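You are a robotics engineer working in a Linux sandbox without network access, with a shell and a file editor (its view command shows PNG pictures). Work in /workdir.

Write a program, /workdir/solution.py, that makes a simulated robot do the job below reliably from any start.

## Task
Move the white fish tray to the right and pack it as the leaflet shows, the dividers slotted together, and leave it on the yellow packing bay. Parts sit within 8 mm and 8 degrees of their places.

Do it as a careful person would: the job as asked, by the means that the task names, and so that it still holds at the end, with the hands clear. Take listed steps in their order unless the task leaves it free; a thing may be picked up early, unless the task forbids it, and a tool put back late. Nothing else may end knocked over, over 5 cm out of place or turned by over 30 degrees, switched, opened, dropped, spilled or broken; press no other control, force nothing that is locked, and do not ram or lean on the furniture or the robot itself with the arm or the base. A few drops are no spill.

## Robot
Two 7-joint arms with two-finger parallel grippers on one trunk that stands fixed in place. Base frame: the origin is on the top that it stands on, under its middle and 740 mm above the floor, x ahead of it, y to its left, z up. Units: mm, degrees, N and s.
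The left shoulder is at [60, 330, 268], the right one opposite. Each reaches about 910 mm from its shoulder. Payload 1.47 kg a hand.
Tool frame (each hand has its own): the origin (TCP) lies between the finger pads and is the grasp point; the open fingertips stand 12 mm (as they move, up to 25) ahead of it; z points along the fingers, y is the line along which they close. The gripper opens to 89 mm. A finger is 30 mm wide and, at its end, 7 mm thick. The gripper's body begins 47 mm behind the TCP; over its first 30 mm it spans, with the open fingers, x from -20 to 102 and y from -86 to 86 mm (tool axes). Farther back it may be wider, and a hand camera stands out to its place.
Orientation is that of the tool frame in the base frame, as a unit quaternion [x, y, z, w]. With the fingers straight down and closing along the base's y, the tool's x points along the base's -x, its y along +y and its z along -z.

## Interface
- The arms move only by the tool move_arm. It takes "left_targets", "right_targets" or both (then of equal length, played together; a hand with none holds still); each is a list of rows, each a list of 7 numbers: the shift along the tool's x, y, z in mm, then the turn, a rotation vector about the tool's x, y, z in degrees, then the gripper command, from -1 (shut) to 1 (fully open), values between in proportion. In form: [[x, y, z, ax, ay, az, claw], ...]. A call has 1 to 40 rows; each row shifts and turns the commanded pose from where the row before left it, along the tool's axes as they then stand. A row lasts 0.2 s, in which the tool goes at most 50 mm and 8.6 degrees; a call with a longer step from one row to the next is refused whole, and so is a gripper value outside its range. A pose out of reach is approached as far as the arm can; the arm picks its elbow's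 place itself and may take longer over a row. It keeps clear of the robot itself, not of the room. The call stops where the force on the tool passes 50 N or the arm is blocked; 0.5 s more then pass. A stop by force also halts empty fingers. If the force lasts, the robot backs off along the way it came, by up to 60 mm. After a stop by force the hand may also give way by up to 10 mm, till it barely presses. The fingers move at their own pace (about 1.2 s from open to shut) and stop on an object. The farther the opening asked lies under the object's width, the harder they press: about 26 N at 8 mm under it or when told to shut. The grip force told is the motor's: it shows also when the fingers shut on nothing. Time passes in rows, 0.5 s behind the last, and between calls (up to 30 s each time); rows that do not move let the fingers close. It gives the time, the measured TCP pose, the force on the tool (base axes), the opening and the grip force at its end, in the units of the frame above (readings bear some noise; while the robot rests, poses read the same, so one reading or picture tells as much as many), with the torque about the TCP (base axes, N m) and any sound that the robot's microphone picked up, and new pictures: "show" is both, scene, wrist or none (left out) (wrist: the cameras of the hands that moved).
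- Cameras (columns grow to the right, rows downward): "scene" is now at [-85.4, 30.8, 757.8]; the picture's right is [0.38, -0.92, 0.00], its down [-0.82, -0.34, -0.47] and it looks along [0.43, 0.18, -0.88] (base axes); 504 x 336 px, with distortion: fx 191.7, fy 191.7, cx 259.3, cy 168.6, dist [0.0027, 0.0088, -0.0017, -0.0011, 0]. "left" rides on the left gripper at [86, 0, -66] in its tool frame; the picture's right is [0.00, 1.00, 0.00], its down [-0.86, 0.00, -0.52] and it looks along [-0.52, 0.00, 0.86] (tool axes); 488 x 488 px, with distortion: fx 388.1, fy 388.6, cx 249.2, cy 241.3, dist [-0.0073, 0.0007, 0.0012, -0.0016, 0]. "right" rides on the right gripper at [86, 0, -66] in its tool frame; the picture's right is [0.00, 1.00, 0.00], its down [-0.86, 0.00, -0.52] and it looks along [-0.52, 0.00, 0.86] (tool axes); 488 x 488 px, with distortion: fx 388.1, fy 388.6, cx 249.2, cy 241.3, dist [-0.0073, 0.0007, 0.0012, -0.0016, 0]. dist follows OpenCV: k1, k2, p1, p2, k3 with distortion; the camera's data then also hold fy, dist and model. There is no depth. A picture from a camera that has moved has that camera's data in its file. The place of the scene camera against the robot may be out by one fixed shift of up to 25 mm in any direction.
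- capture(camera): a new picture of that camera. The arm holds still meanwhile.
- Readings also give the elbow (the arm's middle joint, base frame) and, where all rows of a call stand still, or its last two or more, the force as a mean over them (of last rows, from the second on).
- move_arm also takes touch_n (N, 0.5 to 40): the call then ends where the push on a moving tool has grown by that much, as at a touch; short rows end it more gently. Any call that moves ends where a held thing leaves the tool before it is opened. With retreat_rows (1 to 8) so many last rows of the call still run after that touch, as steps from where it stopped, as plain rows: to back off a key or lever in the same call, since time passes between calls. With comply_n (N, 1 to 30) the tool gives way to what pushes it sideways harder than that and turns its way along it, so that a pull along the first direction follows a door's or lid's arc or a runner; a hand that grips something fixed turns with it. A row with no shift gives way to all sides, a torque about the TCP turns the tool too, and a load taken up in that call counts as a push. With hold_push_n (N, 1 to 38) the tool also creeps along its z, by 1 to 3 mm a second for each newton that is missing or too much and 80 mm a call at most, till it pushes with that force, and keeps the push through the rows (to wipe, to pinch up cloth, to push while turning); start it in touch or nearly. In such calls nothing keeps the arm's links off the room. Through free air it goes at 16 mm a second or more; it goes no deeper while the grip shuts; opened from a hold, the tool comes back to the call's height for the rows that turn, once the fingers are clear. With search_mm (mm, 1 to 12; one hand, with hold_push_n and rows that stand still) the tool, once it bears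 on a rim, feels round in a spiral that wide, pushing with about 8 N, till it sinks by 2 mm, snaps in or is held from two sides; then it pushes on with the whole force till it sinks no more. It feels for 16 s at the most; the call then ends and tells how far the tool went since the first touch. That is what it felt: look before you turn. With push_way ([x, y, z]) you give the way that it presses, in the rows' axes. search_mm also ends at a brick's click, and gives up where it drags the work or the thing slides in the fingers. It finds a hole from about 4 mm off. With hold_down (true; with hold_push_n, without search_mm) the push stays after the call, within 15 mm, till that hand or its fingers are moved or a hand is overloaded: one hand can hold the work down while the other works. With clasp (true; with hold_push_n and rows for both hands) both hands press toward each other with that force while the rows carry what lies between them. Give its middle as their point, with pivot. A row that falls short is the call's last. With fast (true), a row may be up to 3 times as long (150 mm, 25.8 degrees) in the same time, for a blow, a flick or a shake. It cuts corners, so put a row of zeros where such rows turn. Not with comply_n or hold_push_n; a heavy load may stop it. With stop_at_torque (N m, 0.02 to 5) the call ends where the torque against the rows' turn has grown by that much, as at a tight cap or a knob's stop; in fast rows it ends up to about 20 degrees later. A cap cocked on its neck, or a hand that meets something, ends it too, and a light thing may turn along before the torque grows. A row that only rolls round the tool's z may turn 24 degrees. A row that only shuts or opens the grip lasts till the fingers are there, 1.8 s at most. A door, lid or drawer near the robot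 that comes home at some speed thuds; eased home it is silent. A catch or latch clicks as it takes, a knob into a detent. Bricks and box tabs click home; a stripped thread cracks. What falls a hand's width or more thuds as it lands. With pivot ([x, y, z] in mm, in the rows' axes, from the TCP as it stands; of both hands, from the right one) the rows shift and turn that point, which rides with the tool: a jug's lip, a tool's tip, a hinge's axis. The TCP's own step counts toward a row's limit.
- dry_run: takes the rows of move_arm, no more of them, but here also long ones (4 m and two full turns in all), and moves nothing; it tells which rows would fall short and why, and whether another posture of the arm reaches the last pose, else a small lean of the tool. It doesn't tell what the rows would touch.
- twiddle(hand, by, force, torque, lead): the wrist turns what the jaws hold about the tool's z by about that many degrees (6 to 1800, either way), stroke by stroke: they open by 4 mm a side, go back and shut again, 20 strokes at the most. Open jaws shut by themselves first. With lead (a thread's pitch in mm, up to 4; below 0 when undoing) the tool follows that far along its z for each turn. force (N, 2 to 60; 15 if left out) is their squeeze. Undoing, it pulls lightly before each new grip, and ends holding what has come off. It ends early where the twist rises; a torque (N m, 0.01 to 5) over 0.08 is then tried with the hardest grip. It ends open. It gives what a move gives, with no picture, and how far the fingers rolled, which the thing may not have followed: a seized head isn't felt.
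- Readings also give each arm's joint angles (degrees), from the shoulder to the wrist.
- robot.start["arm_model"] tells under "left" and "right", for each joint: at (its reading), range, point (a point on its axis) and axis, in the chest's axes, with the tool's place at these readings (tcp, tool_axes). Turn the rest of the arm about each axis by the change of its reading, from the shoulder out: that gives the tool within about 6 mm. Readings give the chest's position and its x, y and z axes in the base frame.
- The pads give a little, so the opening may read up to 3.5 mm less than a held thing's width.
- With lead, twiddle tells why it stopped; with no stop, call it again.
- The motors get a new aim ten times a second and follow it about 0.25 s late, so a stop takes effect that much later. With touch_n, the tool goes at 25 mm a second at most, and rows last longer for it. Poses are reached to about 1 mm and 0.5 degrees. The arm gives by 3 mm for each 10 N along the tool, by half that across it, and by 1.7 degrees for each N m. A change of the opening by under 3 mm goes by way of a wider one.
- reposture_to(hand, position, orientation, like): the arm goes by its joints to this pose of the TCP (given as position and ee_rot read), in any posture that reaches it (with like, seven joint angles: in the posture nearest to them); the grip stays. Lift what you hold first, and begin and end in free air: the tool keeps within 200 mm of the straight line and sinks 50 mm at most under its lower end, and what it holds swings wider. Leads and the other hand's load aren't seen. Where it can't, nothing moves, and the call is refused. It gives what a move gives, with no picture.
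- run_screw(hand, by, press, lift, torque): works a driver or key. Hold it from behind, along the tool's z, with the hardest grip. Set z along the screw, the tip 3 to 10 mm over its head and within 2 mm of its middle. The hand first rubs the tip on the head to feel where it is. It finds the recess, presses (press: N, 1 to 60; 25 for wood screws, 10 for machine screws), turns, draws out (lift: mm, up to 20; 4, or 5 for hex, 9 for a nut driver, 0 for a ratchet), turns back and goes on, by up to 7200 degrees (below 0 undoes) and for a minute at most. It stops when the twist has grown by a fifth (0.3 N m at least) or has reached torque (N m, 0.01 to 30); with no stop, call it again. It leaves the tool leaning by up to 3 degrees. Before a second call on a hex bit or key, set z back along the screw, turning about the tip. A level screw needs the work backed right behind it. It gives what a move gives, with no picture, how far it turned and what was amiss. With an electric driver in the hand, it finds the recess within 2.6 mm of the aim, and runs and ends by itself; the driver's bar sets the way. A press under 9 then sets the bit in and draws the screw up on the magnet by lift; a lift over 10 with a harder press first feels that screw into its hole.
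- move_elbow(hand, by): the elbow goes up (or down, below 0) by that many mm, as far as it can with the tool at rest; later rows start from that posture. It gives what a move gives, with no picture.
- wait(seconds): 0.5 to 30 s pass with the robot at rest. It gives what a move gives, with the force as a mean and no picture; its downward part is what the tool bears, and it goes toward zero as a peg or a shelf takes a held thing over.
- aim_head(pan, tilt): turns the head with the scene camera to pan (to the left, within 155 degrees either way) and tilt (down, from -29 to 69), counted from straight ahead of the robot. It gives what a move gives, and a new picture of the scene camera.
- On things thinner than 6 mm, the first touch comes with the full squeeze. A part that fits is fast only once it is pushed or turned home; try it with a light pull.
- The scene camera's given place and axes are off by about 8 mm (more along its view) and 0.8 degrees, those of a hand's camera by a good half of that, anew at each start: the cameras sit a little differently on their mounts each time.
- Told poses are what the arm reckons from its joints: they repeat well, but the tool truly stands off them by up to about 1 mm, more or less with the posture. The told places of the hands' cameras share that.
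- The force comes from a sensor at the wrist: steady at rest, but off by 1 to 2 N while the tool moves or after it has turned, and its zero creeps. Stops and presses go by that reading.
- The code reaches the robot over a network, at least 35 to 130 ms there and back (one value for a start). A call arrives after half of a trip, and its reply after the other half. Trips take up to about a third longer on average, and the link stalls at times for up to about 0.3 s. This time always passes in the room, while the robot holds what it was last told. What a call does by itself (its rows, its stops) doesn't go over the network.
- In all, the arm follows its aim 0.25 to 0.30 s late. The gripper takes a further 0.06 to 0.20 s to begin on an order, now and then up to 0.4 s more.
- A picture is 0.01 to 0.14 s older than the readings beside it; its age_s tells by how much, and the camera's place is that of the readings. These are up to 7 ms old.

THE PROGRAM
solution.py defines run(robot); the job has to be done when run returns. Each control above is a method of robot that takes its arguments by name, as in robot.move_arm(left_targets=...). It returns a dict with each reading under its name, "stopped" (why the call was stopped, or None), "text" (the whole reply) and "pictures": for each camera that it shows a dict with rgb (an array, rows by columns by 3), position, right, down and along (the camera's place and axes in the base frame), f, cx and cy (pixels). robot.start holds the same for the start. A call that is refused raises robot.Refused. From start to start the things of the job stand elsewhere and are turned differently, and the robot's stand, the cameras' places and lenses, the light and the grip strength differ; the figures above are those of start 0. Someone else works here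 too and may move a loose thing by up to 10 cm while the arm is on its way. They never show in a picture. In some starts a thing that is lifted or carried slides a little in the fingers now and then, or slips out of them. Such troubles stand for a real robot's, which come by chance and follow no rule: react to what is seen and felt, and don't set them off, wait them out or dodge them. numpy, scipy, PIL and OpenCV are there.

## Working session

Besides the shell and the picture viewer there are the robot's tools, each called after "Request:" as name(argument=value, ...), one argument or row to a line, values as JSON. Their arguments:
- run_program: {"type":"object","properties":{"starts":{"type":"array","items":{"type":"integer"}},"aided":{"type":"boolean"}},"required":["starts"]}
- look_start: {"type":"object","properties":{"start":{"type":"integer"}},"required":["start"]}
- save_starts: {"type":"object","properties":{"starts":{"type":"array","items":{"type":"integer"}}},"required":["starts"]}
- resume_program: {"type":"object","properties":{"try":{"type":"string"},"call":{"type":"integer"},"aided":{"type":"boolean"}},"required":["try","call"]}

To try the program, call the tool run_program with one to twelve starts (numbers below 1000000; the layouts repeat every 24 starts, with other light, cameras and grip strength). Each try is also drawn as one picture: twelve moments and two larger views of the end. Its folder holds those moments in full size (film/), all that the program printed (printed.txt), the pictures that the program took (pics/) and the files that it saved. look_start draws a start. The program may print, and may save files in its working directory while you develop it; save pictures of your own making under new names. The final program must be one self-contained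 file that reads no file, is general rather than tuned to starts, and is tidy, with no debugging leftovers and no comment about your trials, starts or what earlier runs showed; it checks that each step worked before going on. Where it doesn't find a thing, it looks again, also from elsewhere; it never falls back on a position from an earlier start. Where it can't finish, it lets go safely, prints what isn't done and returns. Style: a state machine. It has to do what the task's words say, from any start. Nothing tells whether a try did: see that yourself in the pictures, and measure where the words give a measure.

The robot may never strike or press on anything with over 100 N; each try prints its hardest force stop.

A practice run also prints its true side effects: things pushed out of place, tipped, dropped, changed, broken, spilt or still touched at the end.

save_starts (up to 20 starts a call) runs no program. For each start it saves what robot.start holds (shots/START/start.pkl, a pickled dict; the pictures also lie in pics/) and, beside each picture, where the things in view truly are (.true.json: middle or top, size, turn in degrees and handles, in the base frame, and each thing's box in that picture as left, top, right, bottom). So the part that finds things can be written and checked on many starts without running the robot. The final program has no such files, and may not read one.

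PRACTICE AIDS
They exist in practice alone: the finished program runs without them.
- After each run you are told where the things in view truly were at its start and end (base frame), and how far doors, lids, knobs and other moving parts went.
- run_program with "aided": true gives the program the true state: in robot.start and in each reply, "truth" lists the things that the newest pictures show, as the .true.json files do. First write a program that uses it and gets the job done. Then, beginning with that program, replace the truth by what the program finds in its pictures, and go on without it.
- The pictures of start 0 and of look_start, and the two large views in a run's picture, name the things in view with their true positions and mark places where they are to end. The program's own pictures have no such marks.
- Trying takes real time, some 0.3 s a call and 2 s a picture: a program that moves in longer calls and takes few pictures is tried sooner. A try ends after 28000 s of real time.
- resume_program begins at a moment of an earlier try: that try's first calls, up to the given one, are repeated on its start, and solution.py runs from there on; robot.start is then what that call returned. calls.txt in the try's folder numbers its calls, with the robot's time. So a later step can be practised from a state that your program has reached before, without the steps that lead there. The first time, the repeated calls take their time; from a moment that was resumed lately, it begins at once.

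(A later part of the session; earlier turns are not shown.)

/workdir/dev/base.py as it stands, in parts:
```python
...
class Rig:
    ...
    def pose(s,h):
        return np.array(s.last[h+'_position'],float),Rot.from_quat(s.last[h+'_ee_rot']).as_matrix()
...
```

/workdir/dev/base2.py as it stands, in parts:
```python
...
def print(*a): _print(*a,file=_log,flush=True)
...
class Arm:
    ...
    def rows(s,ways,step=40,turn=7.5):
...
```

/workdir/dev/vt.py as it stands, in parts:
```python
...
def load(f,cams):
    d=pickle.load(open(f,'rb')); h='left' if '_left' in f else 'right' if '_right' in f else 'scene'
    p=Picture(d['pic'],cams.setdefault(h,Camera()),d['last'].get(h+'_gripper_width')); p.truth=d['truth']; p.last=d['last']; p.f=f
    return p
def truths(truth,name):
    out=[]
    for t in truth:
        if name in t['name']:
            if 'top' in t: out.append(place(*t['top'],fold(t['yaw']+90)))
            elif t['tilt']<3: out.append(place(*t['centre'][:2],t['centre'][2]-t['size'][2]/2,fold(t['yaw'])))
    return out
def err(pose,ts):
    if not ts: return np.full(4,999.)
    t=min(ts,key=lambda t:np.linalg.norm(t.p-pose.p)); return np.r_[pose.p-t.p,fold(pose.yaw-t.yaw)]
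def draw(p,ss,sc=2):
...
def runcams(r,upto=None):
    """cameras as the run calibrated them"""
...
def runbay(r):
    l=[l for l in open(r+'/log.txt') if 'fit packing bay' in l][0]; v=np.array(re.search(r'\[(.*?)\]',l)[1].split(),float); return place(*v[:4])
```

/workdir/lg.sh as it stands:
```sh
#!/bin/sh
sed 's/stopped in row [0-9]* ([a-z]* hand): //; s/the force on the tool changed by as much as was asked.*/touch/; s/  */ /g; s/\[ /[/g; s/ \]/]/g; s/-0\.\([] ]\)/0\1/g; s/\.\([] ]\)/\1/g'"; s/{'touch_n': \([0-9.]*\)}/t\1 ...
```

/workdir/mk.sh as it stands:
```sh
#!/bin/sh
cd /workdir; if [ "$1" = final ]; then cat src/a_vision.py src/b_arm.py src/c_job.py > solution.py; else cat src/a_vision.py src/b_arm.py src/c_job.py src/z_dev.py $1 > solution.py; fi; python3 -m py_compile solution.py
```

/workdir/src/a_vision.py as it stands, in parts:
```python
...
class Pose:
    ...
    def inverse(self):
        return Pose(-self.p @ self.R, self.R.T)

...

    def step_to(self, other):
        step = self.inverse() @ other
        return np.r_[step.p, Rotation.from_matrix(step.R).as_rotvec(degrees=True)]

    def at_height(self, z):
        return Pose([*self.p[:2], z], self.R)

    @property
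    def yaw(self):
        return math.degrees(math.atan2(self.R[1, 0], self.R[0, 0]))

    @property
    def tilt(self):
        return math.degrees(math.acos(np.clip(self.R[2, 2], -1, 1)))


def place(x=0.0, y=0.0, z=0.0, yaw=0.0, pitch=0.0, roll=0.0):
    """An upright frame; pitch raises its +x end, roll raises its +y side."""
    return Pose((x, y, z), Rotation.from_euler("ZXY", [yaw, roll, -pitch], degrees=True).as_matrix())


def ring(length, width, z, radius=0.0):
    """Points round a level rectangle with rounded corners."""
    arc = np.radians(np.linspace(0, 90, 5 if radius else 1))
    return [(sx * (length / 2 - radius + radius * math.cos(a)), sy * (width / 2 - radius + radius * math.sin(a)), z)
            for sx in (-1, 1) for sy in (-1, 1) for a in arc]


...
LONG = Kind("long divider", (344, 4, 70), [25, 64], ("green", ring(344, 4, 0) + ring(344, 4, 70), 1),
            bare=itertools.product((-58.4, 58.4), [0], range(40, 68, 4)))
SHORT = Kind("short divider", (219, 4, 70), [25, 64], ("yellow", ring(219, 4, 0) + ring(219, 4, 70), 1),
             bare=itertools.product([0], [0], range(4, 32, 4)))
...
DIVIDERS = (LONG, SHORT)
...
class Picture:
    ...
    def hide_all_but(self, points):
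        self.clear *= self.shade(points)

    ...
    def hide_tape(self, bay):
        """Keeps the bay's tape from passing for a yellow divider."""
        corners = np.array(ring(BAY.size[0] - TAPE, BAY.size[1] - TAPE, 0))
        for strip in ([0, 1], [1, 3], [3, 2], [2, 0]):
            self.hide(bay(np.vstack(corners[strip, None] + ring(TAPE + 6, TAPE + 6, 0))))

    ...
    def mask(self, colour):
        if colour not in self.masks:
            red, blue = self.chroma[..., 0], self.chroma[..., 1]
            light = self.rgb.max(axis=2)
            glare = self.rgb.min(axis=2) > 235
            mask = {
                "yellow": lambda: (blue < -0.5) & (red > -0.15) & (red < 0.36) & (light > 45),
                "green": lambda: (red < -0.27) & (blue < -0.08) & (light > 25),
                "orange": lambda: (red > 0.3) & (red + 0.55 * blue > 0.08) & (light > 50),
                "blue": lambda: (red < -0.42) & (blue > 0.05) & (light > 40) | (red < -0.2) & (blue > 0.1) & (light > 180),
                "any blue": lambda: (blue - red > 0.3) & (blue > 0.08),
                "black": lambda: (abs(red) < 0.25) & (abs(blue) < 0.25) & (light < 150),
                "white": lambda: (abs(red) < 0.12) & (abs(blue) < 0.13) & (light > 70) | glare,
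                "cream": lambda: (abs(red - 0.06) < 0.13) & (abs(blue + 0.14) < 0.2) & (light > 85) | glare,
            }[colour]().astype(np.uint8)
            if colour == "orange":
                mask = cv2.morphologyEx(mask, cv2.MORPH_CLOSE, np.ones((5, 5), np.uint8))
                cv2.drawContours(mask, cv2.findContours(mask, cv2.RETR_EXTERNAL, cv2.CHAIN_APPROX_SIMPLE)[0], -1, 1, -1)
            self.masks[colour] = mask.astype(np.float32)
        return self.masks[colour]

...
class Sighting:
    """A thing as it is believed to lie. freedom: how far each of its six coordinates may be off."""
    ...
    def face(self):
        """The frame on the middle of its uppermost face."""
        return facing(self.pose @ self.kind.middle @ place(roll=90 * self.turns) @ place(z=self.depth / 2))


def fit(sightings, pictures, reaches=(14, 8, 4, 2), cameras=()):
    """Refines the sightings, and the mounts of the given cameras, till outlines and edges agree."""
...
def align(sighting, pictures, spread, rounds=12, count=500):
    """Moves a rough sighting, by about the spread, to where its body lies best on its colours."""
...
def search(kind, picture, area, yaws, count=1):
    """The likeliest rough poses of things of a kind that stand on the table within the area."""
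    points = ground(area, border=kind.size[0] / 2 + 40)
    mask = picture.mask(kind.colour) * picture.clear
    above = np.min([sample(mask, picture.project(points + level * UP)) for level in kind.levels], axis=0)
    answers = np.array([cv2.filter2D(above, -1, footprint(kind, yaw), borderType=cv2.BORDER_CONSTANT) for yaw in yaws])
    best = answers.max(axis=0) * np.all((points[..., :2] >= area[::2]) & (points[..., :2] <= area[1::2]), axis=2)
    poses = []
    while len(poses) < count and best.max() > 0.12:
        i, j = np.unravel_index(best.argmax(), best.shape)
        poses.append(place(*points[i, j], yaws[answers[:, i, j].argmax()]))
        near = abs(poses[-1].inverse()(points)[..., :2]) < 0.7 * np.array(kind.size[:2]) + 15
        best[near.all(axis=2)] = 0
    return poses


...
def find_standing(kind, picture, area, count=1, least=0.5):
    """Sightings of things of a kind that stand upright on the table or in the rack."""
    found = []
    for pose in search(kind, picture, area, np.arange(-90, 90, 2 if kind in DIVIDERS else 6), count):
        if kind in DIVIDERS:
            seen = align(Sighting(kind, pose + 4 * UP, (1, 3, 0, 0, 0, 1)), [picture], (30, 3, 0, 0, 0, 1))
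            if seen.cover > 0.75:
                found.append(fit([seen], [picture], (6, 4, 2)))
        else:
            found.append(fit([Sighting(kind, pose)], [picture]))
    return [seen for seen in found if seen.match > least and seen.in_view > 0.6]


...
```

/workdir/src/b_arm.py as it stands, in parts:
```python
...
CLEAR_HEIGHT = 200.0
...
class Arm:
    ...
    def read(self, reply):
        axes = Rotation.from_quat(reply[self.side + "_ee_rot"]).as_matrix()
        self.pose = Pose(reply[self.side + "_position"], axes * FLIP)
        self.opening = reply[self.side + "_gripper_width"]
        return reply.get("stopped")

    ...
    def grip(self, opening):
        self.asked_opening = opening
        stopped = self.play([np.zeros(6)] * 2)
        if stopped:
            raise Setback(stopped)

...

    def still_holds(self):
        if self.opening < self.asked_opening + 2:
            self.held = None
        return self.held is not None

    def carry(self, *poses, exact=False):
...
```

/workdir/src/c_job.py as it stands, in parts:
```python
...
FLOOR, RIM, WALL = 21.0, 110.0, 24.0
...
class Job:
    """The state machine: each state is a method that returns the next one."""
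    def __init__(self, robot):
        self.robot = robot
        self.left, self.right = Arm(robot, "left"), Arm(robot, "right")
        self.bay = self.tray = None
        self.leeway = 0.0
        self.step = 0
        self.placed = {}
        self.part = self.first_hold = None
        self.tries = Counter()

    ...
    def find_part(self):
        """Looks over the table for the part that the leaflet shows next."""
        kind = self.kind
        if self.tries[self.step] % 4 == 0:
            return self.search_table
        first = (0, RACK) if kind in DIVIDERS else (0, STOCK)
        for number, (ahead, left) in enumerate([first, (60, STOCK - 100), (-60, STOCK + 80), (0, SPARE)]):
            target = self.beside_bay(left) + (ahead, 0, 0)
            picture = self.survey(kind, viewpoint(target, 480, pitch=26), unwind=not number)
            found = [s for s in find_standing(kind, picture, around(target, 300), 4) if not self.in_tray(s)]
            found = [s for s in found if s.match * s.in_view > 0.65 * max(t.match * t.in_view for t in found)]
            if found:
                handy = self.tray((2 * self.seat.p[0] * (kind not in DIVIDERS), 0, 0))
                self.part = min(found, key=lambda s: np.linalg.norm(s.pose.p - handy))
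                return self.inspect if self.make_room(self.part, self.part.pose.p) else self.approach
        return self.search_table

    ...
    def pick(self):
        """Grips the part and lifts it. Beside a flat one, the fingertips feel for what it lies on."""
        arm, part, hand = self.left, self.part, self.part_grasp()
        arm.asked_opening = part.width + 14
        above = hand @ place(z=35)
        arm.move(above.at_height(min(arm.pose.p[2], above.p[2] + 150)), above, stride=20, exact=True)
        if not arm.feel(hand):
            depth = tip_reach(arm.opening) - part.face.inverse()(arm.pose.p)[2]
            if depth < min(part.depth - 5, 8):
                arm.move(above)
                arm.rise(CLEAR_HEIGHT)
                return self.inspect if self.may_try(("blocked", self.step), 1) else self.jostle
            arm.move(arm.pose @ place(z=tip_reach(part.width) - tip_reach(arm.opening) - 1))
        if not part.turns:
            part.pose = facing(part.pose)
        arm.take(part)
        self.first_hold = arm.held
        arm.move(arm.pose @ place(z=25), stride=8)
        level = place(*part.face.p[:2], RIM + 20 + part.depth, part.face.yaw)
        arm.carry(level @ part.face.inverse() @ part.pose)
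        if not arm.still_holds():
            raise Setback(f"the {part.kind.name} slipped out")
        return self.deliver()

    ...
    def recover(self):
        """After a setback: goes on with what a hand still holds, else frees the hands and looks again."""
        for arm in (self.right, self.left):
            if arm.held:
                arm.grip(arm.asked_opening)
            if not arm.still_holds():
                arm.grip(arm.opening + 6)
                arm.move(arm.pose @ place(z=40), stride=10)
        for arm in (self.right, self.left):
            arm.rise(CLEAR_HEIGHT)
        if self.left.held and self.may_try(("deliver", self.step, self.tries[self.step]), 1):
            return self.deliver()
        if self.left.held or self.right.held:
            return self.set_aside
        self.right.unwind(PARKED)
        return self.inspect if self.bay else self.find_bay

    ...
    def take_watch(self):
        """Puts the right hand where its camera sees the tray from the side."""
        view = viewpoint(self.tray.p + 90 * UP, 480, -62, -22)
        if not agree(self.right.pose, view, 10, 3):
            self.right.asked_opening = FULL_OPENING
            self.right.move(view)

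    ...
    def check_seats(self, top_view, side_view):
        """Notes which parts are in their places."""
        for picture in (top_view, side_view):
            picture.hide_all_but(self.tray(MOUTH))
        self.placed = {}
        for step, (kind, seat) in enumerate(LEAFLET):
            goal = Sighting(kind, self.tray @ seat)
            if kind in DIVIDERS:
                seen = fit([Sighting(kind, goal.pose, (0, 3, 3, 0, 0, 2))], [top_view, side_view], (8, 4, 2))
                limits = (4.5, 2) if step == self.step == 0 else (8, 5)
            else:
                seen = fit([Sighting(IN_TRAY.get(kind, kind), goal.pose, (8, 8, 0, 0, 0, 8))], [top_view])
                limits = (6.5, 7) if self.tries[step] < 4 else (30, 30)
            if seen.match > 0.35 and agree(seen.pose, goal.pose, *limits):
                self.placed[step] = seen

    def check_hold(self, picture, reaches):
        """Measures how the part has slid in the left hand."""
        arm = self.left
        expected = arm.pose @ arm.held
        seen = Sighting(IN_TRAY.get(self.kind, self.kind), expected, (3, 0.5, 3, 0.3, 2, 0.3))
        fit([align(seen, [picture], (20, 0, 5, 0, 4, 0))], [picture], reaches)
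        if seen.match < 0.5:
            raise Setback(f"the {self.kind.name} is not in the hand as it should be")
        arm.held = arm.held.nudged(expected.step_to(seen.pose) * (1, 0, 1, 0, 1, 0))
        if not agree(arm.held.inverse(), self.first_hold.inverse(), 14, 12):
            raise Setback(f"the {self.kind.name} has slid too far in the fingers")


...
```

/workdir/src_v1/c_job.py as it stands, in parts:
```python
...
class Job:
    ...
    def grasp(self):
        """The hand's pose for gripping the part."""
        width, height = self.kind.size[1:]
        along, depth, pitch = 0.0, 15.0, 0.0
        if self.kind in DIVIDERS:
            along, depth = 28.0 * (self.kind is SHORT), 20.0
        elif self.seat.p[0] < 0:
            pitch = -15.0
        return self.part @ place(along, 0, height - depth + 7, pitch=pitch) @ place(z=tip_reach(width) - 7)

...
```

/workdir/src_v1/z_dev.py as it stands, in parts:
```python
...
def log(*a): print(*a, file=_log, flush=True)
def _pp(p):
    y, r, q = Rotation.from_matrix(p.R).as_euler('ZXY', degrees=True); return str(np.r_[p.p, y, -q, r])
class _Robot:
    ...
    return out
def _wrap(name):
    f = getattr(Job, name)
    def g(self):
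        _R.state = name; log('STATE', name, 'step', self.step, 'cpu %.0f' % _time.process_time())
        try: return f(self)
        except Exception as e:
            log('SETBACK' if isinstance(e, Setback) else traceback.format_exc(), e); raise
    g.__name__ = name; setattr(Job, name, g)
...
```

```bash
cd /workdir && ./lg.sh 018_start113 | sed 's/ j \[[^]]*\]//' | awk '/STATE find_part step 0/{c++} c>=1{print; n++} n>12{exit}' | cut -c1-230;  ./lg.sh 018_start113 | sed 's/ j \[[^]]*\]//' | awk '/STATE inspect step 2/{c++} c>=1{print; n++} n>14{exit}' | cut -c1-230; ./lg.sh 018_start113 | grep -m3 'fit long'; ls runs/018_start113 | head -60
```

```text
STATE find_part step 0 cpu 3
 #36 repo l 0 63.5 [359.2 462.3 381 -0.1 26.2 0] F [0.7 -1 -0.6] w 88.9 0.0 
 #37 snap013_left_find_part.pkl
 fit long divider [400.8 446.9 4 6.9 0 0] step [-0.3 0.5 0 0 0 -0.1] match 0.90 view 1.00 ERR [-0.2 -1.1 4 -0.1] cover 0.99
 fit long divider [355.5 441.4 4 6.9 0 0] step [0 0.9 0 0 0 0.1] match 0.80 view 1.00 ERR [-45.5 -6.6 4 -0.1] cover 0.87
 fit long divider [513.3 460.3 4 6.8 0 0] step [0.1 0.5 0 0 0 -1] match 0.81 view 0.76 ERR [112.3 12.3 4 -0.2] cover 0.77
STATE approach step 0 cpu 3
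 #38 move l 7 66.0 [354.3 441.7 178.8 6.9 -0.4 0.3] F [0.6 -0.8 -0.7] w 17.5 0.1 
 #39 snap014_left_approach.pkl
 TRUE leaflet [56 672 133 91 0]
 fit long divider [355.5 441 4 6.8 0 0] step [0 -0.5 0 0 0 -0.1] match 0.78 view 0.64 ERR [-45.5 -7 4 -0.2] 
STATE pick step 0 cpu 3
 #40 move l 5 67.7 [355.7 440.8 113.1 7 0.3 -0.1] F [0.6 -1.2 -0.9] w 17.5 0.0 
STATE inspect step 2 cpu 9
 #171 move l 14 295.9 [392.7 273.9 418.7 0.2 21.8 0.3] F [0.2 0.1 -0.2] w 88.9 0.1 
 #172 snap040_left_inspect.pkl
 TRUE long divider [364 276 56 0 0]
 TRUE short divider [306 276 56 90 0]
 fit fish tray [365 274.8 0 0.2 0 0] step [0.2 0 0 0 0 0] match 0.94 view 1.00 ERR [-1 -2.2 0 0.2] 
 #173 snap041_right_inspect.pkl
 fit fish tray [365 274.8 0 0.2 0 0] step [0 0 0 0 0 0] match 0.78 view 1.00 ERR [-1 -2.2 0 0.2] 
 mount [2.72, -3.09, -4.23, -0.33, 0.13, -0.02]
 fit long divider [365 273.9 20.7 0.4 0 0] step [0 -0.9 -0.3 0 0 0.1] match 0.84 view 0.95 ERR [1 -2.1 -0.3 0.4] 
 fit short divider [422.6 275 20.3 90 0 0] step [0 0.8 -0.7 0 0 -0.2] match 0.87 view 0.86 ERR [-0.4 -1 -0.7 0] 
 fit short divider [302.8 274.6 12 90.3 0 0] step [0 3.8 -9 0 0 0.1] match 0.75 view 0.86 ERR [-3.2 -1.4 -9 0.3] 
 fit ice pack [365.2 218.3 21 0.2 0 0] step [0 0 0 0 0 0] match 0.00 view 1.00 ERR [141.2 -477.7 21 4.2] 
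 fit ice pack [364.8 331.3 21 0.2 0 0] step [0 0 0 0 0 0] match 0.00 view 1.00 ERR [140.8 -364.7 21 4.2] 
 fit salmon portion [481.9 218.7 21 0.2 0 0] step [0 0 0 0 0 0] match 0.00 view 1.00 ERR [-33.1 -383.3 21 25.2] 
 fit long divider [398.9 444.1 4 6.8 0 0] step [-2.2 -0.6 0 0 0 -0.1] match 0.90 view 1.00 ERR [-2.1 -3.9 4 -0.2] cover 0.96
 fit long divider [363.9 246.9 21 0.3 0 0] step [0 0 0 0 0 0] match 0.00 view 0.95 ERR [-37.1 -201.1 21 -6.7] 
 fit long divider [400.8 446.9 4 6.9 0 0] step [-0.3 0.5 0 0 0 -0.1] match 0.90 view 1.00 ERR [-0.2 -1.1 4 -0.1] cover 0.99
calls.txt
film
film.png
log.txt
pics
printed.txt
snap001_left_find_bay.pkl
snap002_left_find_bay.pkl
snap003_left_find_bay.pkl
snap004_left_find_bay.pkl
snap005_left_find_bay.pkl
snap006_left_inspect.pkl
snap007_left_move_tray.pkl
snap008_left_move_tray.pkl
snap009_left_move_tray.pkl
snap010_left_move_tray.pkl
snap011_left_inspect.pkl
snap012_right_inspect.pkl
snap013_left_find_part.pkl
snap014_left_approach.pkl
snap015_right_slot_in.pkl
snap016_right_slot_in.pkl
snap017_left_inspect.pkl
snap018_left_move_tray.pkl
snap019_left_move_tray.pkl
snap020_left_move_tray.pkl
snap021_left_move_tray.pkl
snap022_left_inspect.pkl
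snap023_right_inspect.pkl
snap024_left_find_part.pkl
snap025_left_find_part.pkl
snap026_left_find_part.pkl
snap027_left_find_part.pkl
snap028_left_approach.pkl
snap029_right_slot_in.pkl
snap030_left_inspect.pkl
snap031_right_inspect.pkl
snap032_left_find_part.pkl
snap033_left_approach.pkl
snap034_right_slot_in.pkl
snap035_left_inspect.pkl
snap036_right_inspect.pkl
snap037_left_find_part.pkl
snap038_left_approach.pkl
snap039_right_slot_in.pkl
snap040_left_inspect.pkl
snap041_right_inspect.pkl
snap042_left_search_tray.pkl
snap043_left_search_tray.pkl
snap044_left_search_tray.pkl
snap045_right_slot_in.pkl
snap046_left_inspect.pkl
snap047_right_inspect.pkl
snap048_left_search_tray.pkl
snap049_left_search_tray.pkl
snap050_left_search_tray.pkl
snap051_right_slot_in.pkl
snap052_left_inspect.pkl
snap053_right_inspect.pkl
snap054_left_search_tray.pkl
```

```bash
cd /workdir && cat dev/t9.py; cat > dev/t10.py <<'E'
import sys; sys.path[:0]=['/workdir/dev']
from vt import *
r='runs/018_start113'; cams=runcams(r)
a=load(r+'/snap040_left_inspect.pkl',cams); b=load(r+'/snap041_right_inspect.pkl',cams)
cams['right'].mount=np.array([2.72, -3.09, -4.23, -0.33, 0.13, -0.02])
T=place(365,274.8,0,0.2)
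for p in (a,b): p.hide_all_but(T(ring(342,218,110,20)))
s=fit([Sighting(SHORT,T@place(-58.4,0,21,90),(0,3,3,0,0,2))],[a,b],(8,4,2)); print(s.pose.p,s.match)
cv2.imwrite('/tmp/a.png',np.hstack([draw(a,[s],3)[300:1300,300:1200],draw(b,[s],3)[300:1300,200:1300]]))
E
python3 dev/t10.py
```

```text
from vt import *
import types
src=open('src/a_vision.py').read()+open('src/b_arm.py').read()+open('src/c_job.py').read()
import a_vision; G=vars(a_vision); exec(open('src/b_arm.py').read()+open('src/c_job.py').read(),G)
from multiprocessing import Pool
def one(r):
    cams=runcams(r); rows=[]; fs=sorted(glob.glob(r+'/snap*_inspect.pkl'))
    for a,b in zip(fs,fs[1:]):
        if '_left' not in a or '_right' not in b: continue
        p,q=load(a,cams),load(b,cams); T=truths(p.truth,'tray')[0]
        tray=fit([Sighting(TRAY,T)],[p]).pose; fit([Sighting(TRAY,tray,np.zeros(6))],[q],cameras=[cams['right']])
        j=types.SimpleNamespace(tray=tray,step=1,tries=Counter()); G['Job'].check_seats(j,p,q)
        for k,(kind,seat) in enumerate(G['LEAFLET']):
            ts=truths(p.truth+q.truth,kind.name); e=err(T@seat,ts); there=np.linalg.norm(e[:3])<8
            if there!=(k in j.placed): print('DIFF',a,k,there,e)
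            if there and k in j.placed: s=j.placed[k]; st=(tray@seat).step_to(s.pose); rows.append((k,len(j.placed),s.match,np.linalg.norm(st[:3]),abs(st[1]),abs(st[2]),abs(st[5])))
        for s in j.placed.values(): p.hide_thing(s)
        for c in ('green','yellow','any blue','orange'):
            if patches(c,p,G['around'](tray.p,220)): print('PATCH',a,c)
    return rows
if __name__=='__main__':
    R=np.array(sum(Pool(8).map(one,[r for r in sorted(glob.glob('runs/01[67]_*')) if r!='runs/016_start22']),[]))
    for k in range(9): a=R[R[:,0]==k]; print(k,len(a),'match min',a[:,2].min().round(2),'max',a[:,3:].max(0))
    a=R[R[:,1]==1]; print('alone',a[:,2].min(),a[:,3:].max(0))
[302.71 274.58  11.88] 0.7391304347826086
```

View /tmp/a.png

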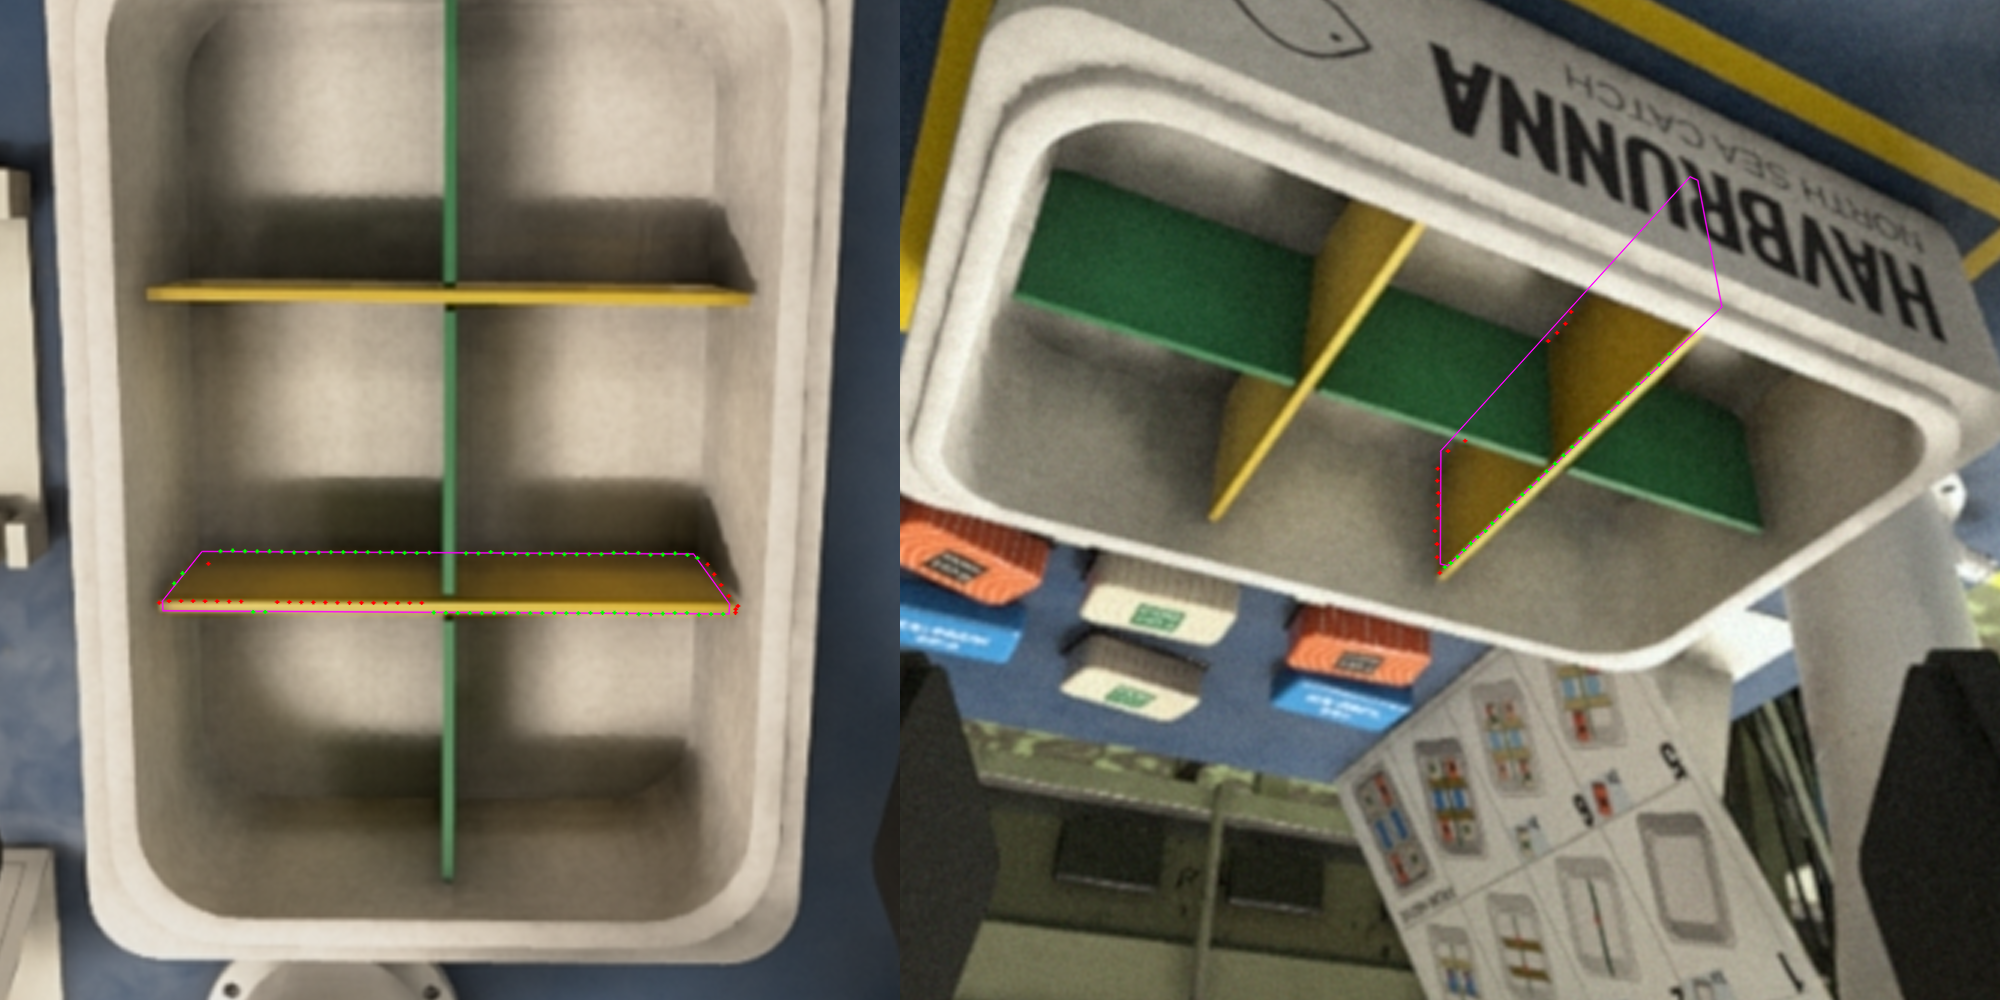

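```bash
cd /workdir && ./lg.sh 018_start109 | grep -E ' r [0-9]|SETBACK|REFUSED' | awk 'NR>12' | cut -c1-200 | head -50; ./lg.sh 018_start109 | tail -12 | cut -c1-220; python3 -c "
import pickle
M=pickle.load(open('/workdir/shots/0/start.pkl','rb'))['arm_model']; print(M['right']['range'],M['left']['range'])"
```

```text
 #34 move r 2 55.9 [341.3 152.2 87.4 0.2 -0.1 -0.2] F [0.1 0.3 0.2] w 49.7 0.1 j [17 38 50 104 -35 55 82] 
 #35 move r 6 57.7 [341.7 151.8 199.8 0.2 -0.1 -0.2] F [0 0.3 -0.2] w 49.7 0.0 j [13 29 57 97 -26 68 77] 
 #36 move r 10 60.5 [472.1 29.9 349.4 -62.1 -21.9 0] F [-0.2 0.6 -0.6] w 88.8 0.1 j [-14 17 55 87 8 78 100] 
SETBACK the fingers missed the salmon portion
 #186 move r 2 323.7 [472.4 29.8 349.3 -62.1 -22 -0.1] F [0.2 0.9 -0.4] w 88.8 0.0 j [-14 17 55 87 8 79 100] 
 #187 move r 4 325.1 [479.4 16.5 385.9 -62.1 -22 -0.1] F [0.4 0.9 -0.6] w 88.8 0.0 j [-13 18 54 80 7 85 101] 
 #191 repo r 0 332.9 [330.2 -420 330.3 -0.3 0.1 0.1] F [0.1 0.4 0.2] w 88.8 0.1 j [-18 -38 -1 133 0 85 -18] 
 #194 move r 14 340.6 [469.2 32 348.3 -61.9 -22.1 -0.2] F [0.3 1.2 -0.7] w 88.8 0.1 j [-2 14 40 87 13 79 97] 
SETBACK the salmon portion is not in the hand as it should be
 #208 move r 2 363.4 [469.2 32.4 347.9 -61.9 -22.1 -0.2] F [0.2 0.8 -0.6] w 88.8 0.0 j [-2 14 40 87 13 79 97] 
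 #209 move r 4 364.8 [476.3 19.1 384.6 -61.9 -21.9 -0.2] F [0.2 1 -0.4] w 88.8 0.1 j [-2 15 39 80 13 86 98] 
 #213 move r 2 369.6 [471.4 33 349.1 -61.7 -21.9 0.1] F [0.3 0.8 -0.5] w 88.8 0.0 j [-1 14 39 86 13 79 97] 
SETBACK the salmon portion does not go into its cell
 #219 move r 2 376.6 [471.5 32.7 349 -61.8 -22 0.1] F [0.4 1.1 -0.7] w 88.8 0.1 j [-1 14 39 87 13 79 97] 
 #220 move r 4 378.0 [479 19.6 386.2 -61.8 -22 0.1] F [0.6 0.9 -0.4] w 88.3 0.1 j [-1 15 39 79 12 86 97] 
 #223 repo r 0 383.6 [329.5 -420.2 329.8 0 0 -0.1] F [0.5 0.5 0.4] w 88.8 0.0 j [-18 -38 -1 134 0 85 -18] 
 #232 move r 14 403.8 [420.2 -131.7 341.8 -39.7 -14.1 2.6] F [0.3 0.5 -0.2] w 88.8 0.0 j [-14 -12 31 109 19 88 54] 
 #233 move r 5 404.6 [420.2 -132.2 341.8 -39.7 -14 2.7] F [0 0.6 -0.1] w 88.8 0.0 j [-14 -12 31 109 19 88 54] 
 #234 move r 5 405.4 [420.2 -132.2 341.8 -39.7 -14 2.7] F [0 0.6 -0.2] w 88.8 0.0 j [-14 -12 31 109 19 88 54] 
SETBACK the right arm does not reach its goal
 #235 move r 2 406.4 [420.2 -132.2 341.8 -39.7 -14 2.7] F [0.2 0.7 0] w 88.8 0.0 j [-14 -12 31 109 19 88 54] 
 #236 move r 5 408.0 [426.6 -140 380.8 -39.7 -14.1 2.8] F [-0.2 0.4 -0.5] w 88.8 0.1 j [-14 -10 30 101 18 94 54] 
 #239 repo r 0 413.1 [329.7 -420.4 329.4 -0.1 0.1 0.2] F [-0.3 0.8 0.1] w 88.8 0.1 j [-16 -38 -2 134 -1 85 -18] 
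 #242 move r 14 419.8 [471.8 32.7 347.1 -61.7 -22 -0.4] F [0.1 0.7 -0.7] w 88.8 0.2 j [-2 15 40 86 12 80 97] 
 #250 repo r 0 430.3 [329.6 -420.1 330 0.2 -0.2 0.1] F [0.3 0.5 0.2] w 88.8 0.1 j [-17 -38 -1 133 0 85 -18] 
SETBACK the held thing left the tool; the commanded pose is now the measured one
 #261 move r 2 451.5 [329.9 -419.9 329.9 0.1 -0.3 0] F [0 0.5 0] w 88.8 0.1 j [-17 -38 -1 133 0 85 -18] 
 #262 move r 5 453.1 [330.1 -420 369.8 0.1 -0.3 0.1] F [0.1 0.8 -0.1] w 88.8 0.0 j [-17 -36 -1 126 0 91 -18] 
 #266 repo r 0 457.7 [330.3 -420.1 330.3 0.1 0.1 0] F [0.1 0.2 0.3] w 88.8 0.0 j [-17 -38 -1 133 -1 85 -18] 
 #269 move r 14 464.3 [472.3 32.4 348.6 -62.4 -21.9 -0.3] F [0.2 0.6 -0.5] w 88.8 0.1 j [-1 14 39 86 13 80 97] 
 #283 repo r 0 485.4 [329.4 -419.9 330.5 -0.1 0 0.1] F [0.2 0.5 0.2] w 88.8 0.0 j [-17 -38 -1 133 0 85 -18] 
 #296 move r 14 516.6 [471.7 33.4 347.6 -62 -22 -0.5] F [0.5 1.2 -0.3] w 88.8 0.1 j [-1 15 40 86 13 80 97] 
SETBACK the salmon portion is not in the hand as it should be
 #299 move r 2 518.0 [471.6 32.8 347.3 -61.9 -22 -0.3] F [0.4 0.7 -0.5] w 88.8 0.1 j [-1 14 40 86 13 79 97] 
 #300 move r 5 519.6 [479.3 19 384.8 -61.9 -22.1 -0.2] F [0.2 0.8 -0.5] w 88.8 0.0 j [-2 15 39 79 12 86 98] 
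 #304 move r 2 523.7 [471.9 32.8 348.9 -61.9 -21.6 0.2] F [0.4 0.8 -0.6] w 88.8 0.1 j [-4 14 42 87 12 79 98] 
SETBACK the salmon portion is not in the hand as it should be
 #307 move r 2 525.1 [471.7 32.7 349 -61.9 -21.6 0.2] F [0.5 0.8 -0.5] w 88.8 0.1 j [-4 14 42 87 12 79 98] 
 #308 move r 4 526.5 [478.3 19.7 386.3 -61.9 -21.6 0.2] F [0.5 0.7 -0.9] w 88.8 0.1 j [-4 15 42 79 11 86 98] 
 #311 repo r 0 531.6 [329.6 -419.9 329.8 0.1 0 0] F [0.3 0.5 0.1] w 88.8 0.1 j [-18 -38 -1 133 0 85 -18] 
 #320 move r 14 552.0 [397.9 -202.2 339 -29.5 -10.4 3] F [0.1 0.2 -0.2] w 88.8 0.0 j [-15 -20 24 116 17 89 35] 
 #321 move r 8 552.8 [397.9 -202.7 339 -29.5 -10.4 3] F [0.1 0.4 -0.2] w 88.8 0.2 j [-15 -21 24 117 17 89 35] 
 #322 move r 8 553.6 [397.9 -202.7 339 -29.5 -10.4 3] F [0 0.3 0.1] w 88.8 0.1 j [-15 -21 24 117 17 89 35] 
SETBACK the right arm does not reach its goal
 #323 move r 2 554.6 [397.9 -202.7 339 -29.5 -10.4 3] F [-0.1 0.4 0] w 88.8 0.0 j [-15 -21 24 117 17 89 35] 
 #324 move r 5 556.2 [403.4 -209 377.8 -29.6 -10.4 3.1] F [0 0.5 -0.1] w 88.8 0.1 j [-15 -19 23 109 16 95 36] 
 #327 repo r 0 561.1 [329.7 -420 329.7 0 0 0] F [-0.3 0.5 0.1] w 88.8 0.1 j [-18 -38 -1 133 0 85 -18] 
 #330 move r 14 568.0 [472.7 32.2 348.8 -61.9 -21.9 -0.1] F [0.5 0.9 -0.8] w 88.8 0.0 j [-2 14 40 86 13 80 97] 
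 #338 repo r 0 579.8 [329.2 -420.1 329.9 0 0.2 -0.1] F [0.1 0.4 0.2] w 88.8 0.1 j [-17 -38 -1 134 -1 85 -18] 
 #349 move r 14 607.2 [473.5 32.3 349.3 -62 -22.1 -0.4] F [0.8 0.8 -0.6] w 88.8 0.1 j [-1 15 39 86 13 80 97] 
 #540 move r 2 902.8 [400.4 -203.5 352.4 -29.9 -10.6 3.1] F [-0.3 0.4 -0.1] w 88.8 0.2 j [-15 -20 23 114 16 91 36] 
 #541 move r 4 903.6 [400.4 -203.5 352.4 -30 -10.6 3.1] F [0.1 0.7 0] w 88.8 0.1 j [-15 -20 23 114 16 91 36] 
 #542 move r 5 904.4 [400.4 -203.5 352.4 -29.9 -10.6 3.1] F [-0.1 0.5 -0.1] w 88.8 0.1 j [-15 -20 23 114 16 91 36] 
 #543 move r 4 905.2 [400.4 -203.5 352.4 -30 -10.6 3.1] F [-0.2 0.4 0] w 88.8 0.1 j [-15 -20 23 114 16 91 36] 
SETBACK the right arm does not reach its goal
STATE recover step 6 cpu 23
 #544 move r 2 906.2 [400.4 -203.5 352.4 -30 -10.6 3.1] F [-0.2 0.4 0] w 88.8 0.1 j [-15 -20 23 114 16 91 36] 
 #545 move r 4 907.0 [400.4 -203.5 352.4 -29.9 -10.6 3.1] F [-0.2 0.4 -0.2] w 88.8 0.2 j [-15 -20 23 114 16 91 36] 
 #546 move r 4 907.9 [400.4 -203.5 352.4 -30 -10.6 3.1] F [0 0.5 0] w 88.8 0.1 j [-15 -20 23 114 16 91 36] 
 #547 move r 4 908.7 [400.4 -203.5 352.4 -29.9 -10.6 3.1] F [0 0.4 0] w 88.8 0.1 j [-15 -20 23 114 16 91 36] 
SETBACK the right arm does not reach its goal
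STATE finish step 6 cpu 23
[[-175.0, 175.0], [-116.0, 118.0], [-175.0, 175.0], [-3.0, 181.0], [-175.0, 175.0], [-95.0, 178.0], [-175.0, 175.0]] [[-175.0, 175.0], [-116.0, 118.0], [-175.0, 175.0], [-3.0, 181.0], [-175.0, 175.0], [-95.0, 178.0], [-175.0, 175.0]]
```

```bash
cd /workdir && python3 - <<'E'
import re
def sub(f,a,b):
    s=open(f).read(); assert s.count(a)==1,(a,s.count(a)); open(f,'w').write(s.replace(a,b))
A,B,C='src/a_vision.py','src/b_arm.py','src/c_job.py'
sub(A,"< 0.7 * np.array(kind.size[:2]) + 15","< (0.95 * kind.size[0], 0.7 * kind.size[1] + 15)")
sub(A,"if seen.cover > 0.75:","if seen.cover > 0.85:")
sub(A,'"yellow": lambda: (blue < -0.5) & (red','"yellow": lambda: (blue < np.where(light > 200, -0.4, -0.5)) & (red')
sub(C,"""        fit([align(seen, [picture], (20, 0, 5, 0, 4, 0))], [picture], reaches)
        if seen.match < 0.5:""","""        if self.kind in DIVIDERS:
            align(seen, [picture], (20, 0, 5, 0, 4, 0))
        if fit([seen], [picture], reaches).match < 0.5:""")
sub(C,"""                limits = (4.5, 2) if""","""                seen.pose.p[2] = max(seen.pose.p[2], FLOOR)
                limits = (4.5, 2) if""")
sub(C,"""        self.leeway = 0.0
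        self.take_watch()
        return self.inspect
""","""        self.leeway = 0.0
        return self.inspect
""")
sub(C,"""            if not arm.still_holds():
                arm.grip(arm.opening + 6)""","""            if not arm.still_holds() and arm.pose.p[2] < CLEAR_HEIGHT - 10:
                arm.grip(arm.opening + 6)""")
E
cat > dev/t11.py <<'E'
import sys; sys.path[:0]=['/workdir/dev']
from vt import *
from multiprocessing import Pool
def one(r):
    cams=runcams(r); bay=runbay(r); rows=[]
    L=open(r+'/log.txt').read().split('STATE find_part step ')[1:]
    for blk in L:
        step=int(blk[0]); m=re.search(r'snap\d+_left_find_part.pkl',blk.split('STATE')[0])
        if step>2 or not m: continue
        kind=LONG if step==0 else SHORT; p=load(r+'/'+m[0],cams)
        if kind is SHORT: p.hide_tape(bay)
        f=find_standing(kind,p,(bay.p[0]-300,620,bay.p[1]-110,bay.p[1]+490),4); T=truths(p.truth,'tray')[0]
        f=[s for s in f if not np.all(abs(T.inverse()(s.pose.p)[:2])<(200,137))]
        n=[t for t in truths(p.truth,kind.name) if t.p[2]<12]
        if len(f)!=len(n): print('COUNT',r,m[0],len(f),len(n))
        for s in f:
            e=err(s.pose,truths(p.truth,kind.name)); rows.append((step,s.cover,s.match,*abs(e)))
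            if abs(e[:2]).max()>5: print(r,m[0],e,s.cover,s.match)
    return rows
if __name__=='__main__':
    R=np.array(sum(Pool(2).map(one,sorted(glob.glob('runs/01[5678]_*'))),[]))
    for k in range(3): a=R[R[:,0]==k]; print(k,len(a),np.sort(a[:,1])[:6],a[:,2].min(),a[:,3:].max(0))
E
python3 dev/t11.py; for r in 018_start109 018_start110 018_start113; do head -3 runs/$r/calls.txt | cut -c1-200; done; python3 -c "
import pickle
for i in (13,14,17): print(pickle.load(open(f'shots/{i}/start.pkl','rb'))['left_position'])"; for r in 018_start109 018_start110 018_start113; do ./lg.sh $r | sed -n 2p; done
```

```text
COUNT runs/015_start5 snap025_left_find_part.pkl 2 1
runs/015_start5 snap025_left_find_part.pkl [  1.24 -29.54  -2.     0.07] 0.9990744 0.5181818181818182
COUNT runs/015_start5 snap031_left_find_part.pkl 2 0
runs/015_start5 snap031_left_find_part.pkl [999. 999. 999. 999.] 0.9986244 0.5545454545454546
runs/015_start5 snap031_left_find_part.pkl [999. 999. 999. 999.] 0.98599595 0.8727272727272727
COUNT runs/015_start5 snap036_left_find_part.pkl 1 0
runs/015_start5 snap036_left_find_part.pkl [-39.25 231.98 -21.   -89.82] 0.9983432 0.6727272727272727
runs/015_start6 snap018_left_find_part.pkl [8.31 2.36 4.   0.33] 0.96710235 0.6746987951807228
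COUNT runs/016_start12 snap019_left_find_part.pkl 1 2
COUNT runs/018_start113 snap024_left_find_part.pkl 0 1
0 41 [0.95 0.96 0.97 0.97 0.97 0.98] 0.6686746987951807 [8.31 2.37 4.   0.73]
1 79 [0.85 0.88 0.88 0.89 0.9  0.91] 0.5181818181818182 [999. 999. 999. 999.]
2 36 [0.89 0.9  0.91 0.92 0.92 0.92] 0.6126126126126126 [ 39.25 231.98  21.    89.82]
1 1.8 s move_arm
2 3.4 s move_arm
3 6.7 s reposture_to
1 2.0 s move_arm
2 3.2 s move_arm
3 6.5 s reposture_to
1 1.4 s move_arm
2 2.5 s move_arm
3 5.8 s reposture_to
[68.1, 730.4, 288.7]
[68.7, 730.4, 294.8]
[415.1, 488.1, 282.5]
 #1 move l 6 1.8 [68.7 729.9 400.1 179.9 0 -0.1] F [-0.1 -0.2 -0.1] w 88.8 0.1 j [-84 -14 -4 103 -1 91 92] 
 #1 move l 7 2.0 [68.6 730.5 399.6 180 0 0] F [0.2 0.2 0.1] w 88.8 0.1 j [-86 -14 -2 103 0 91 92] 
 #1 move l 4 1.4 [69.4 730.4 400.2 179.9 -0.2 0] F [0.1 0.3 0] w 88.9 0.0 j [-86 -14 -3 103 0 91 92] 
```

```bash
cd /workdir && cat > dev/sub.py <<'E'
def sub(f,a,b):
    s=open(f).read(); assert s.count(a)==1,(a,s.count(a)); open(f,'w').write(s.replace(a,b))
A,B,C,Z='src/a_vision.py','src/b_arm.py','src/c_job.py','src/z_dev.py'
E
cat > dev/mkdrop.py <<'E'
"""usage: mkdrop.py start:step:distance[:last step] ..."""
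import sys,pickle,os
plan={}
for a in sys.argv[1:]:
    s,step,d,*last=map(int,a.split(':'))
    p=pickle.load(open(f'shots/{s}/start.pkl','rb'))['pictures']['left']
    plan[(round(p['cx'],1),round(p['f'],1))]=(step,d,last[0] if last else max(step,2) if step else 0)
open('/tmp/drop.py','w').write(f'_PLAN={plan}\n'+'''
class _Dropper:
    def __init__(s, r):
        s.r = r; s.start = r.start; s.Refused = r.Refused; p = r.start['pictures']['left']
        s.step, s.d, s.last = _PLAN.get((round(p['cx'], 1), round(p['f'], 1)), (None, None, 9)); s.gone = 0
    def __getattr__(s, n): return getattr(s.r, n)
    def move_arm(s, **kw):
        rows = kw.get('left_targets')
        if rows and s.job.left.held and s.job.step == s.step:
            for k, row in enumerate(rows):
                s.gone += np.linalg.norm(row[:3])
                if s.gone >= s.d:
                    s.step = None; claw = row[6]; log('FORCED DROP')
                    s.r.move_arm(left_targets=rows[:k] + [r[:6] + [claw + 0.45] for r in (rows[k:] + [[0] * 7] * 4)[:5]])
                    r = s.r.move_arm(left_targets=[[0] * 6 + [claw]] * 2); r['stopped'] = 'the held thing left the tool (forced)'
                    return r
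        return s.r.move_arm(**kw)
_find_part = Job.find_part
def find_part(self): return self.finish if self.step > _D.last else _find_part(self)
Job.find_part = find_part
def run(robot):
    global _R, _D
    _R = _Robot(robot); _D = _Dropper(_R); _D.job = Job(_D); _D.job.run()
''')
os.system('./mk.sh /tmp/drop.py')
E
python3 - <<'E'
import sys; sys.path[:0]=['dev']
from sub import *
sub(A,"if seen.cover > 0.85:","if seen.cover > 0.8:")
sub(C,"""        if self.tries[self.step] % 4 == 0:
            return self.search_table""","""        if kind in self.fallen or self.tries[self.step] % 4 == 0:
            return self.search_table""")
sub(C,"""        self.placed = {}
        self.part = self.first_hold = None""","""        self.placed, self.fallen = {}, set()
        self.part = self.first_hold = None""")
sub(C,"""            if arm.held:
                arm.grip(arm.asked_opening)
            if not arm.still_holds() and arm.pose.p[2] < CLEAR_HEIGHT - 10:""","""            if arm.held:
                arm.grip(arm.asked_opening)
                if not arm.still_holds:
                    arm.held = None
                    self.fallen.add(self.part.kind)
            if not arm.held and arm.pose.p[2] < CLEAR_HEIGHT - 10:""")
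sub(B,"""    def still_holds(self):
        if self.opening < self.asked_opening + 2:
            self.held = None
        return self.held is not None
""","""    @property
    def still_holds(self):
        return self.opening > self.asked_opening + 2
""")
sub(C,"        if not arm.still_holds():\n            raise","        if not arm.still_holds:\n            raise")
sub(C,"""                return self.search_table
            return self.pick
""","""                return self.search_table
            return self.pick if part.pose.tilt > 6 else self.approach
""")
# log the lying sightings compactly
sub(Z,"def _wrap(name):","""_find_lying = find_lying
def find_lying(kind, pictures, area):
    global fit
    keep, fit = fit, _fit
    try: s = _find_lying(kind, pictures, area)
    finally: fit = keep
    log('      LYING', kind.name, s and (_pp(s.pose @ kind.middle), 'tilt %.0f turns %d face tilt %.0f match %.2f cover %.2f' % (s.pose.tilt, s.turns, s.face.tilt, s.match, s.cover)))
    return s
def _wrap(name):""")
E
python3 dev/mkdrop.py 0:0:40 1:0:110 2:0:180 3:0:230 4:0:280 7:0:340 9:1:40 10:2:110 12:1:190 13:2:250 15:1:320 16:2:390
```

```text
(no output)
```

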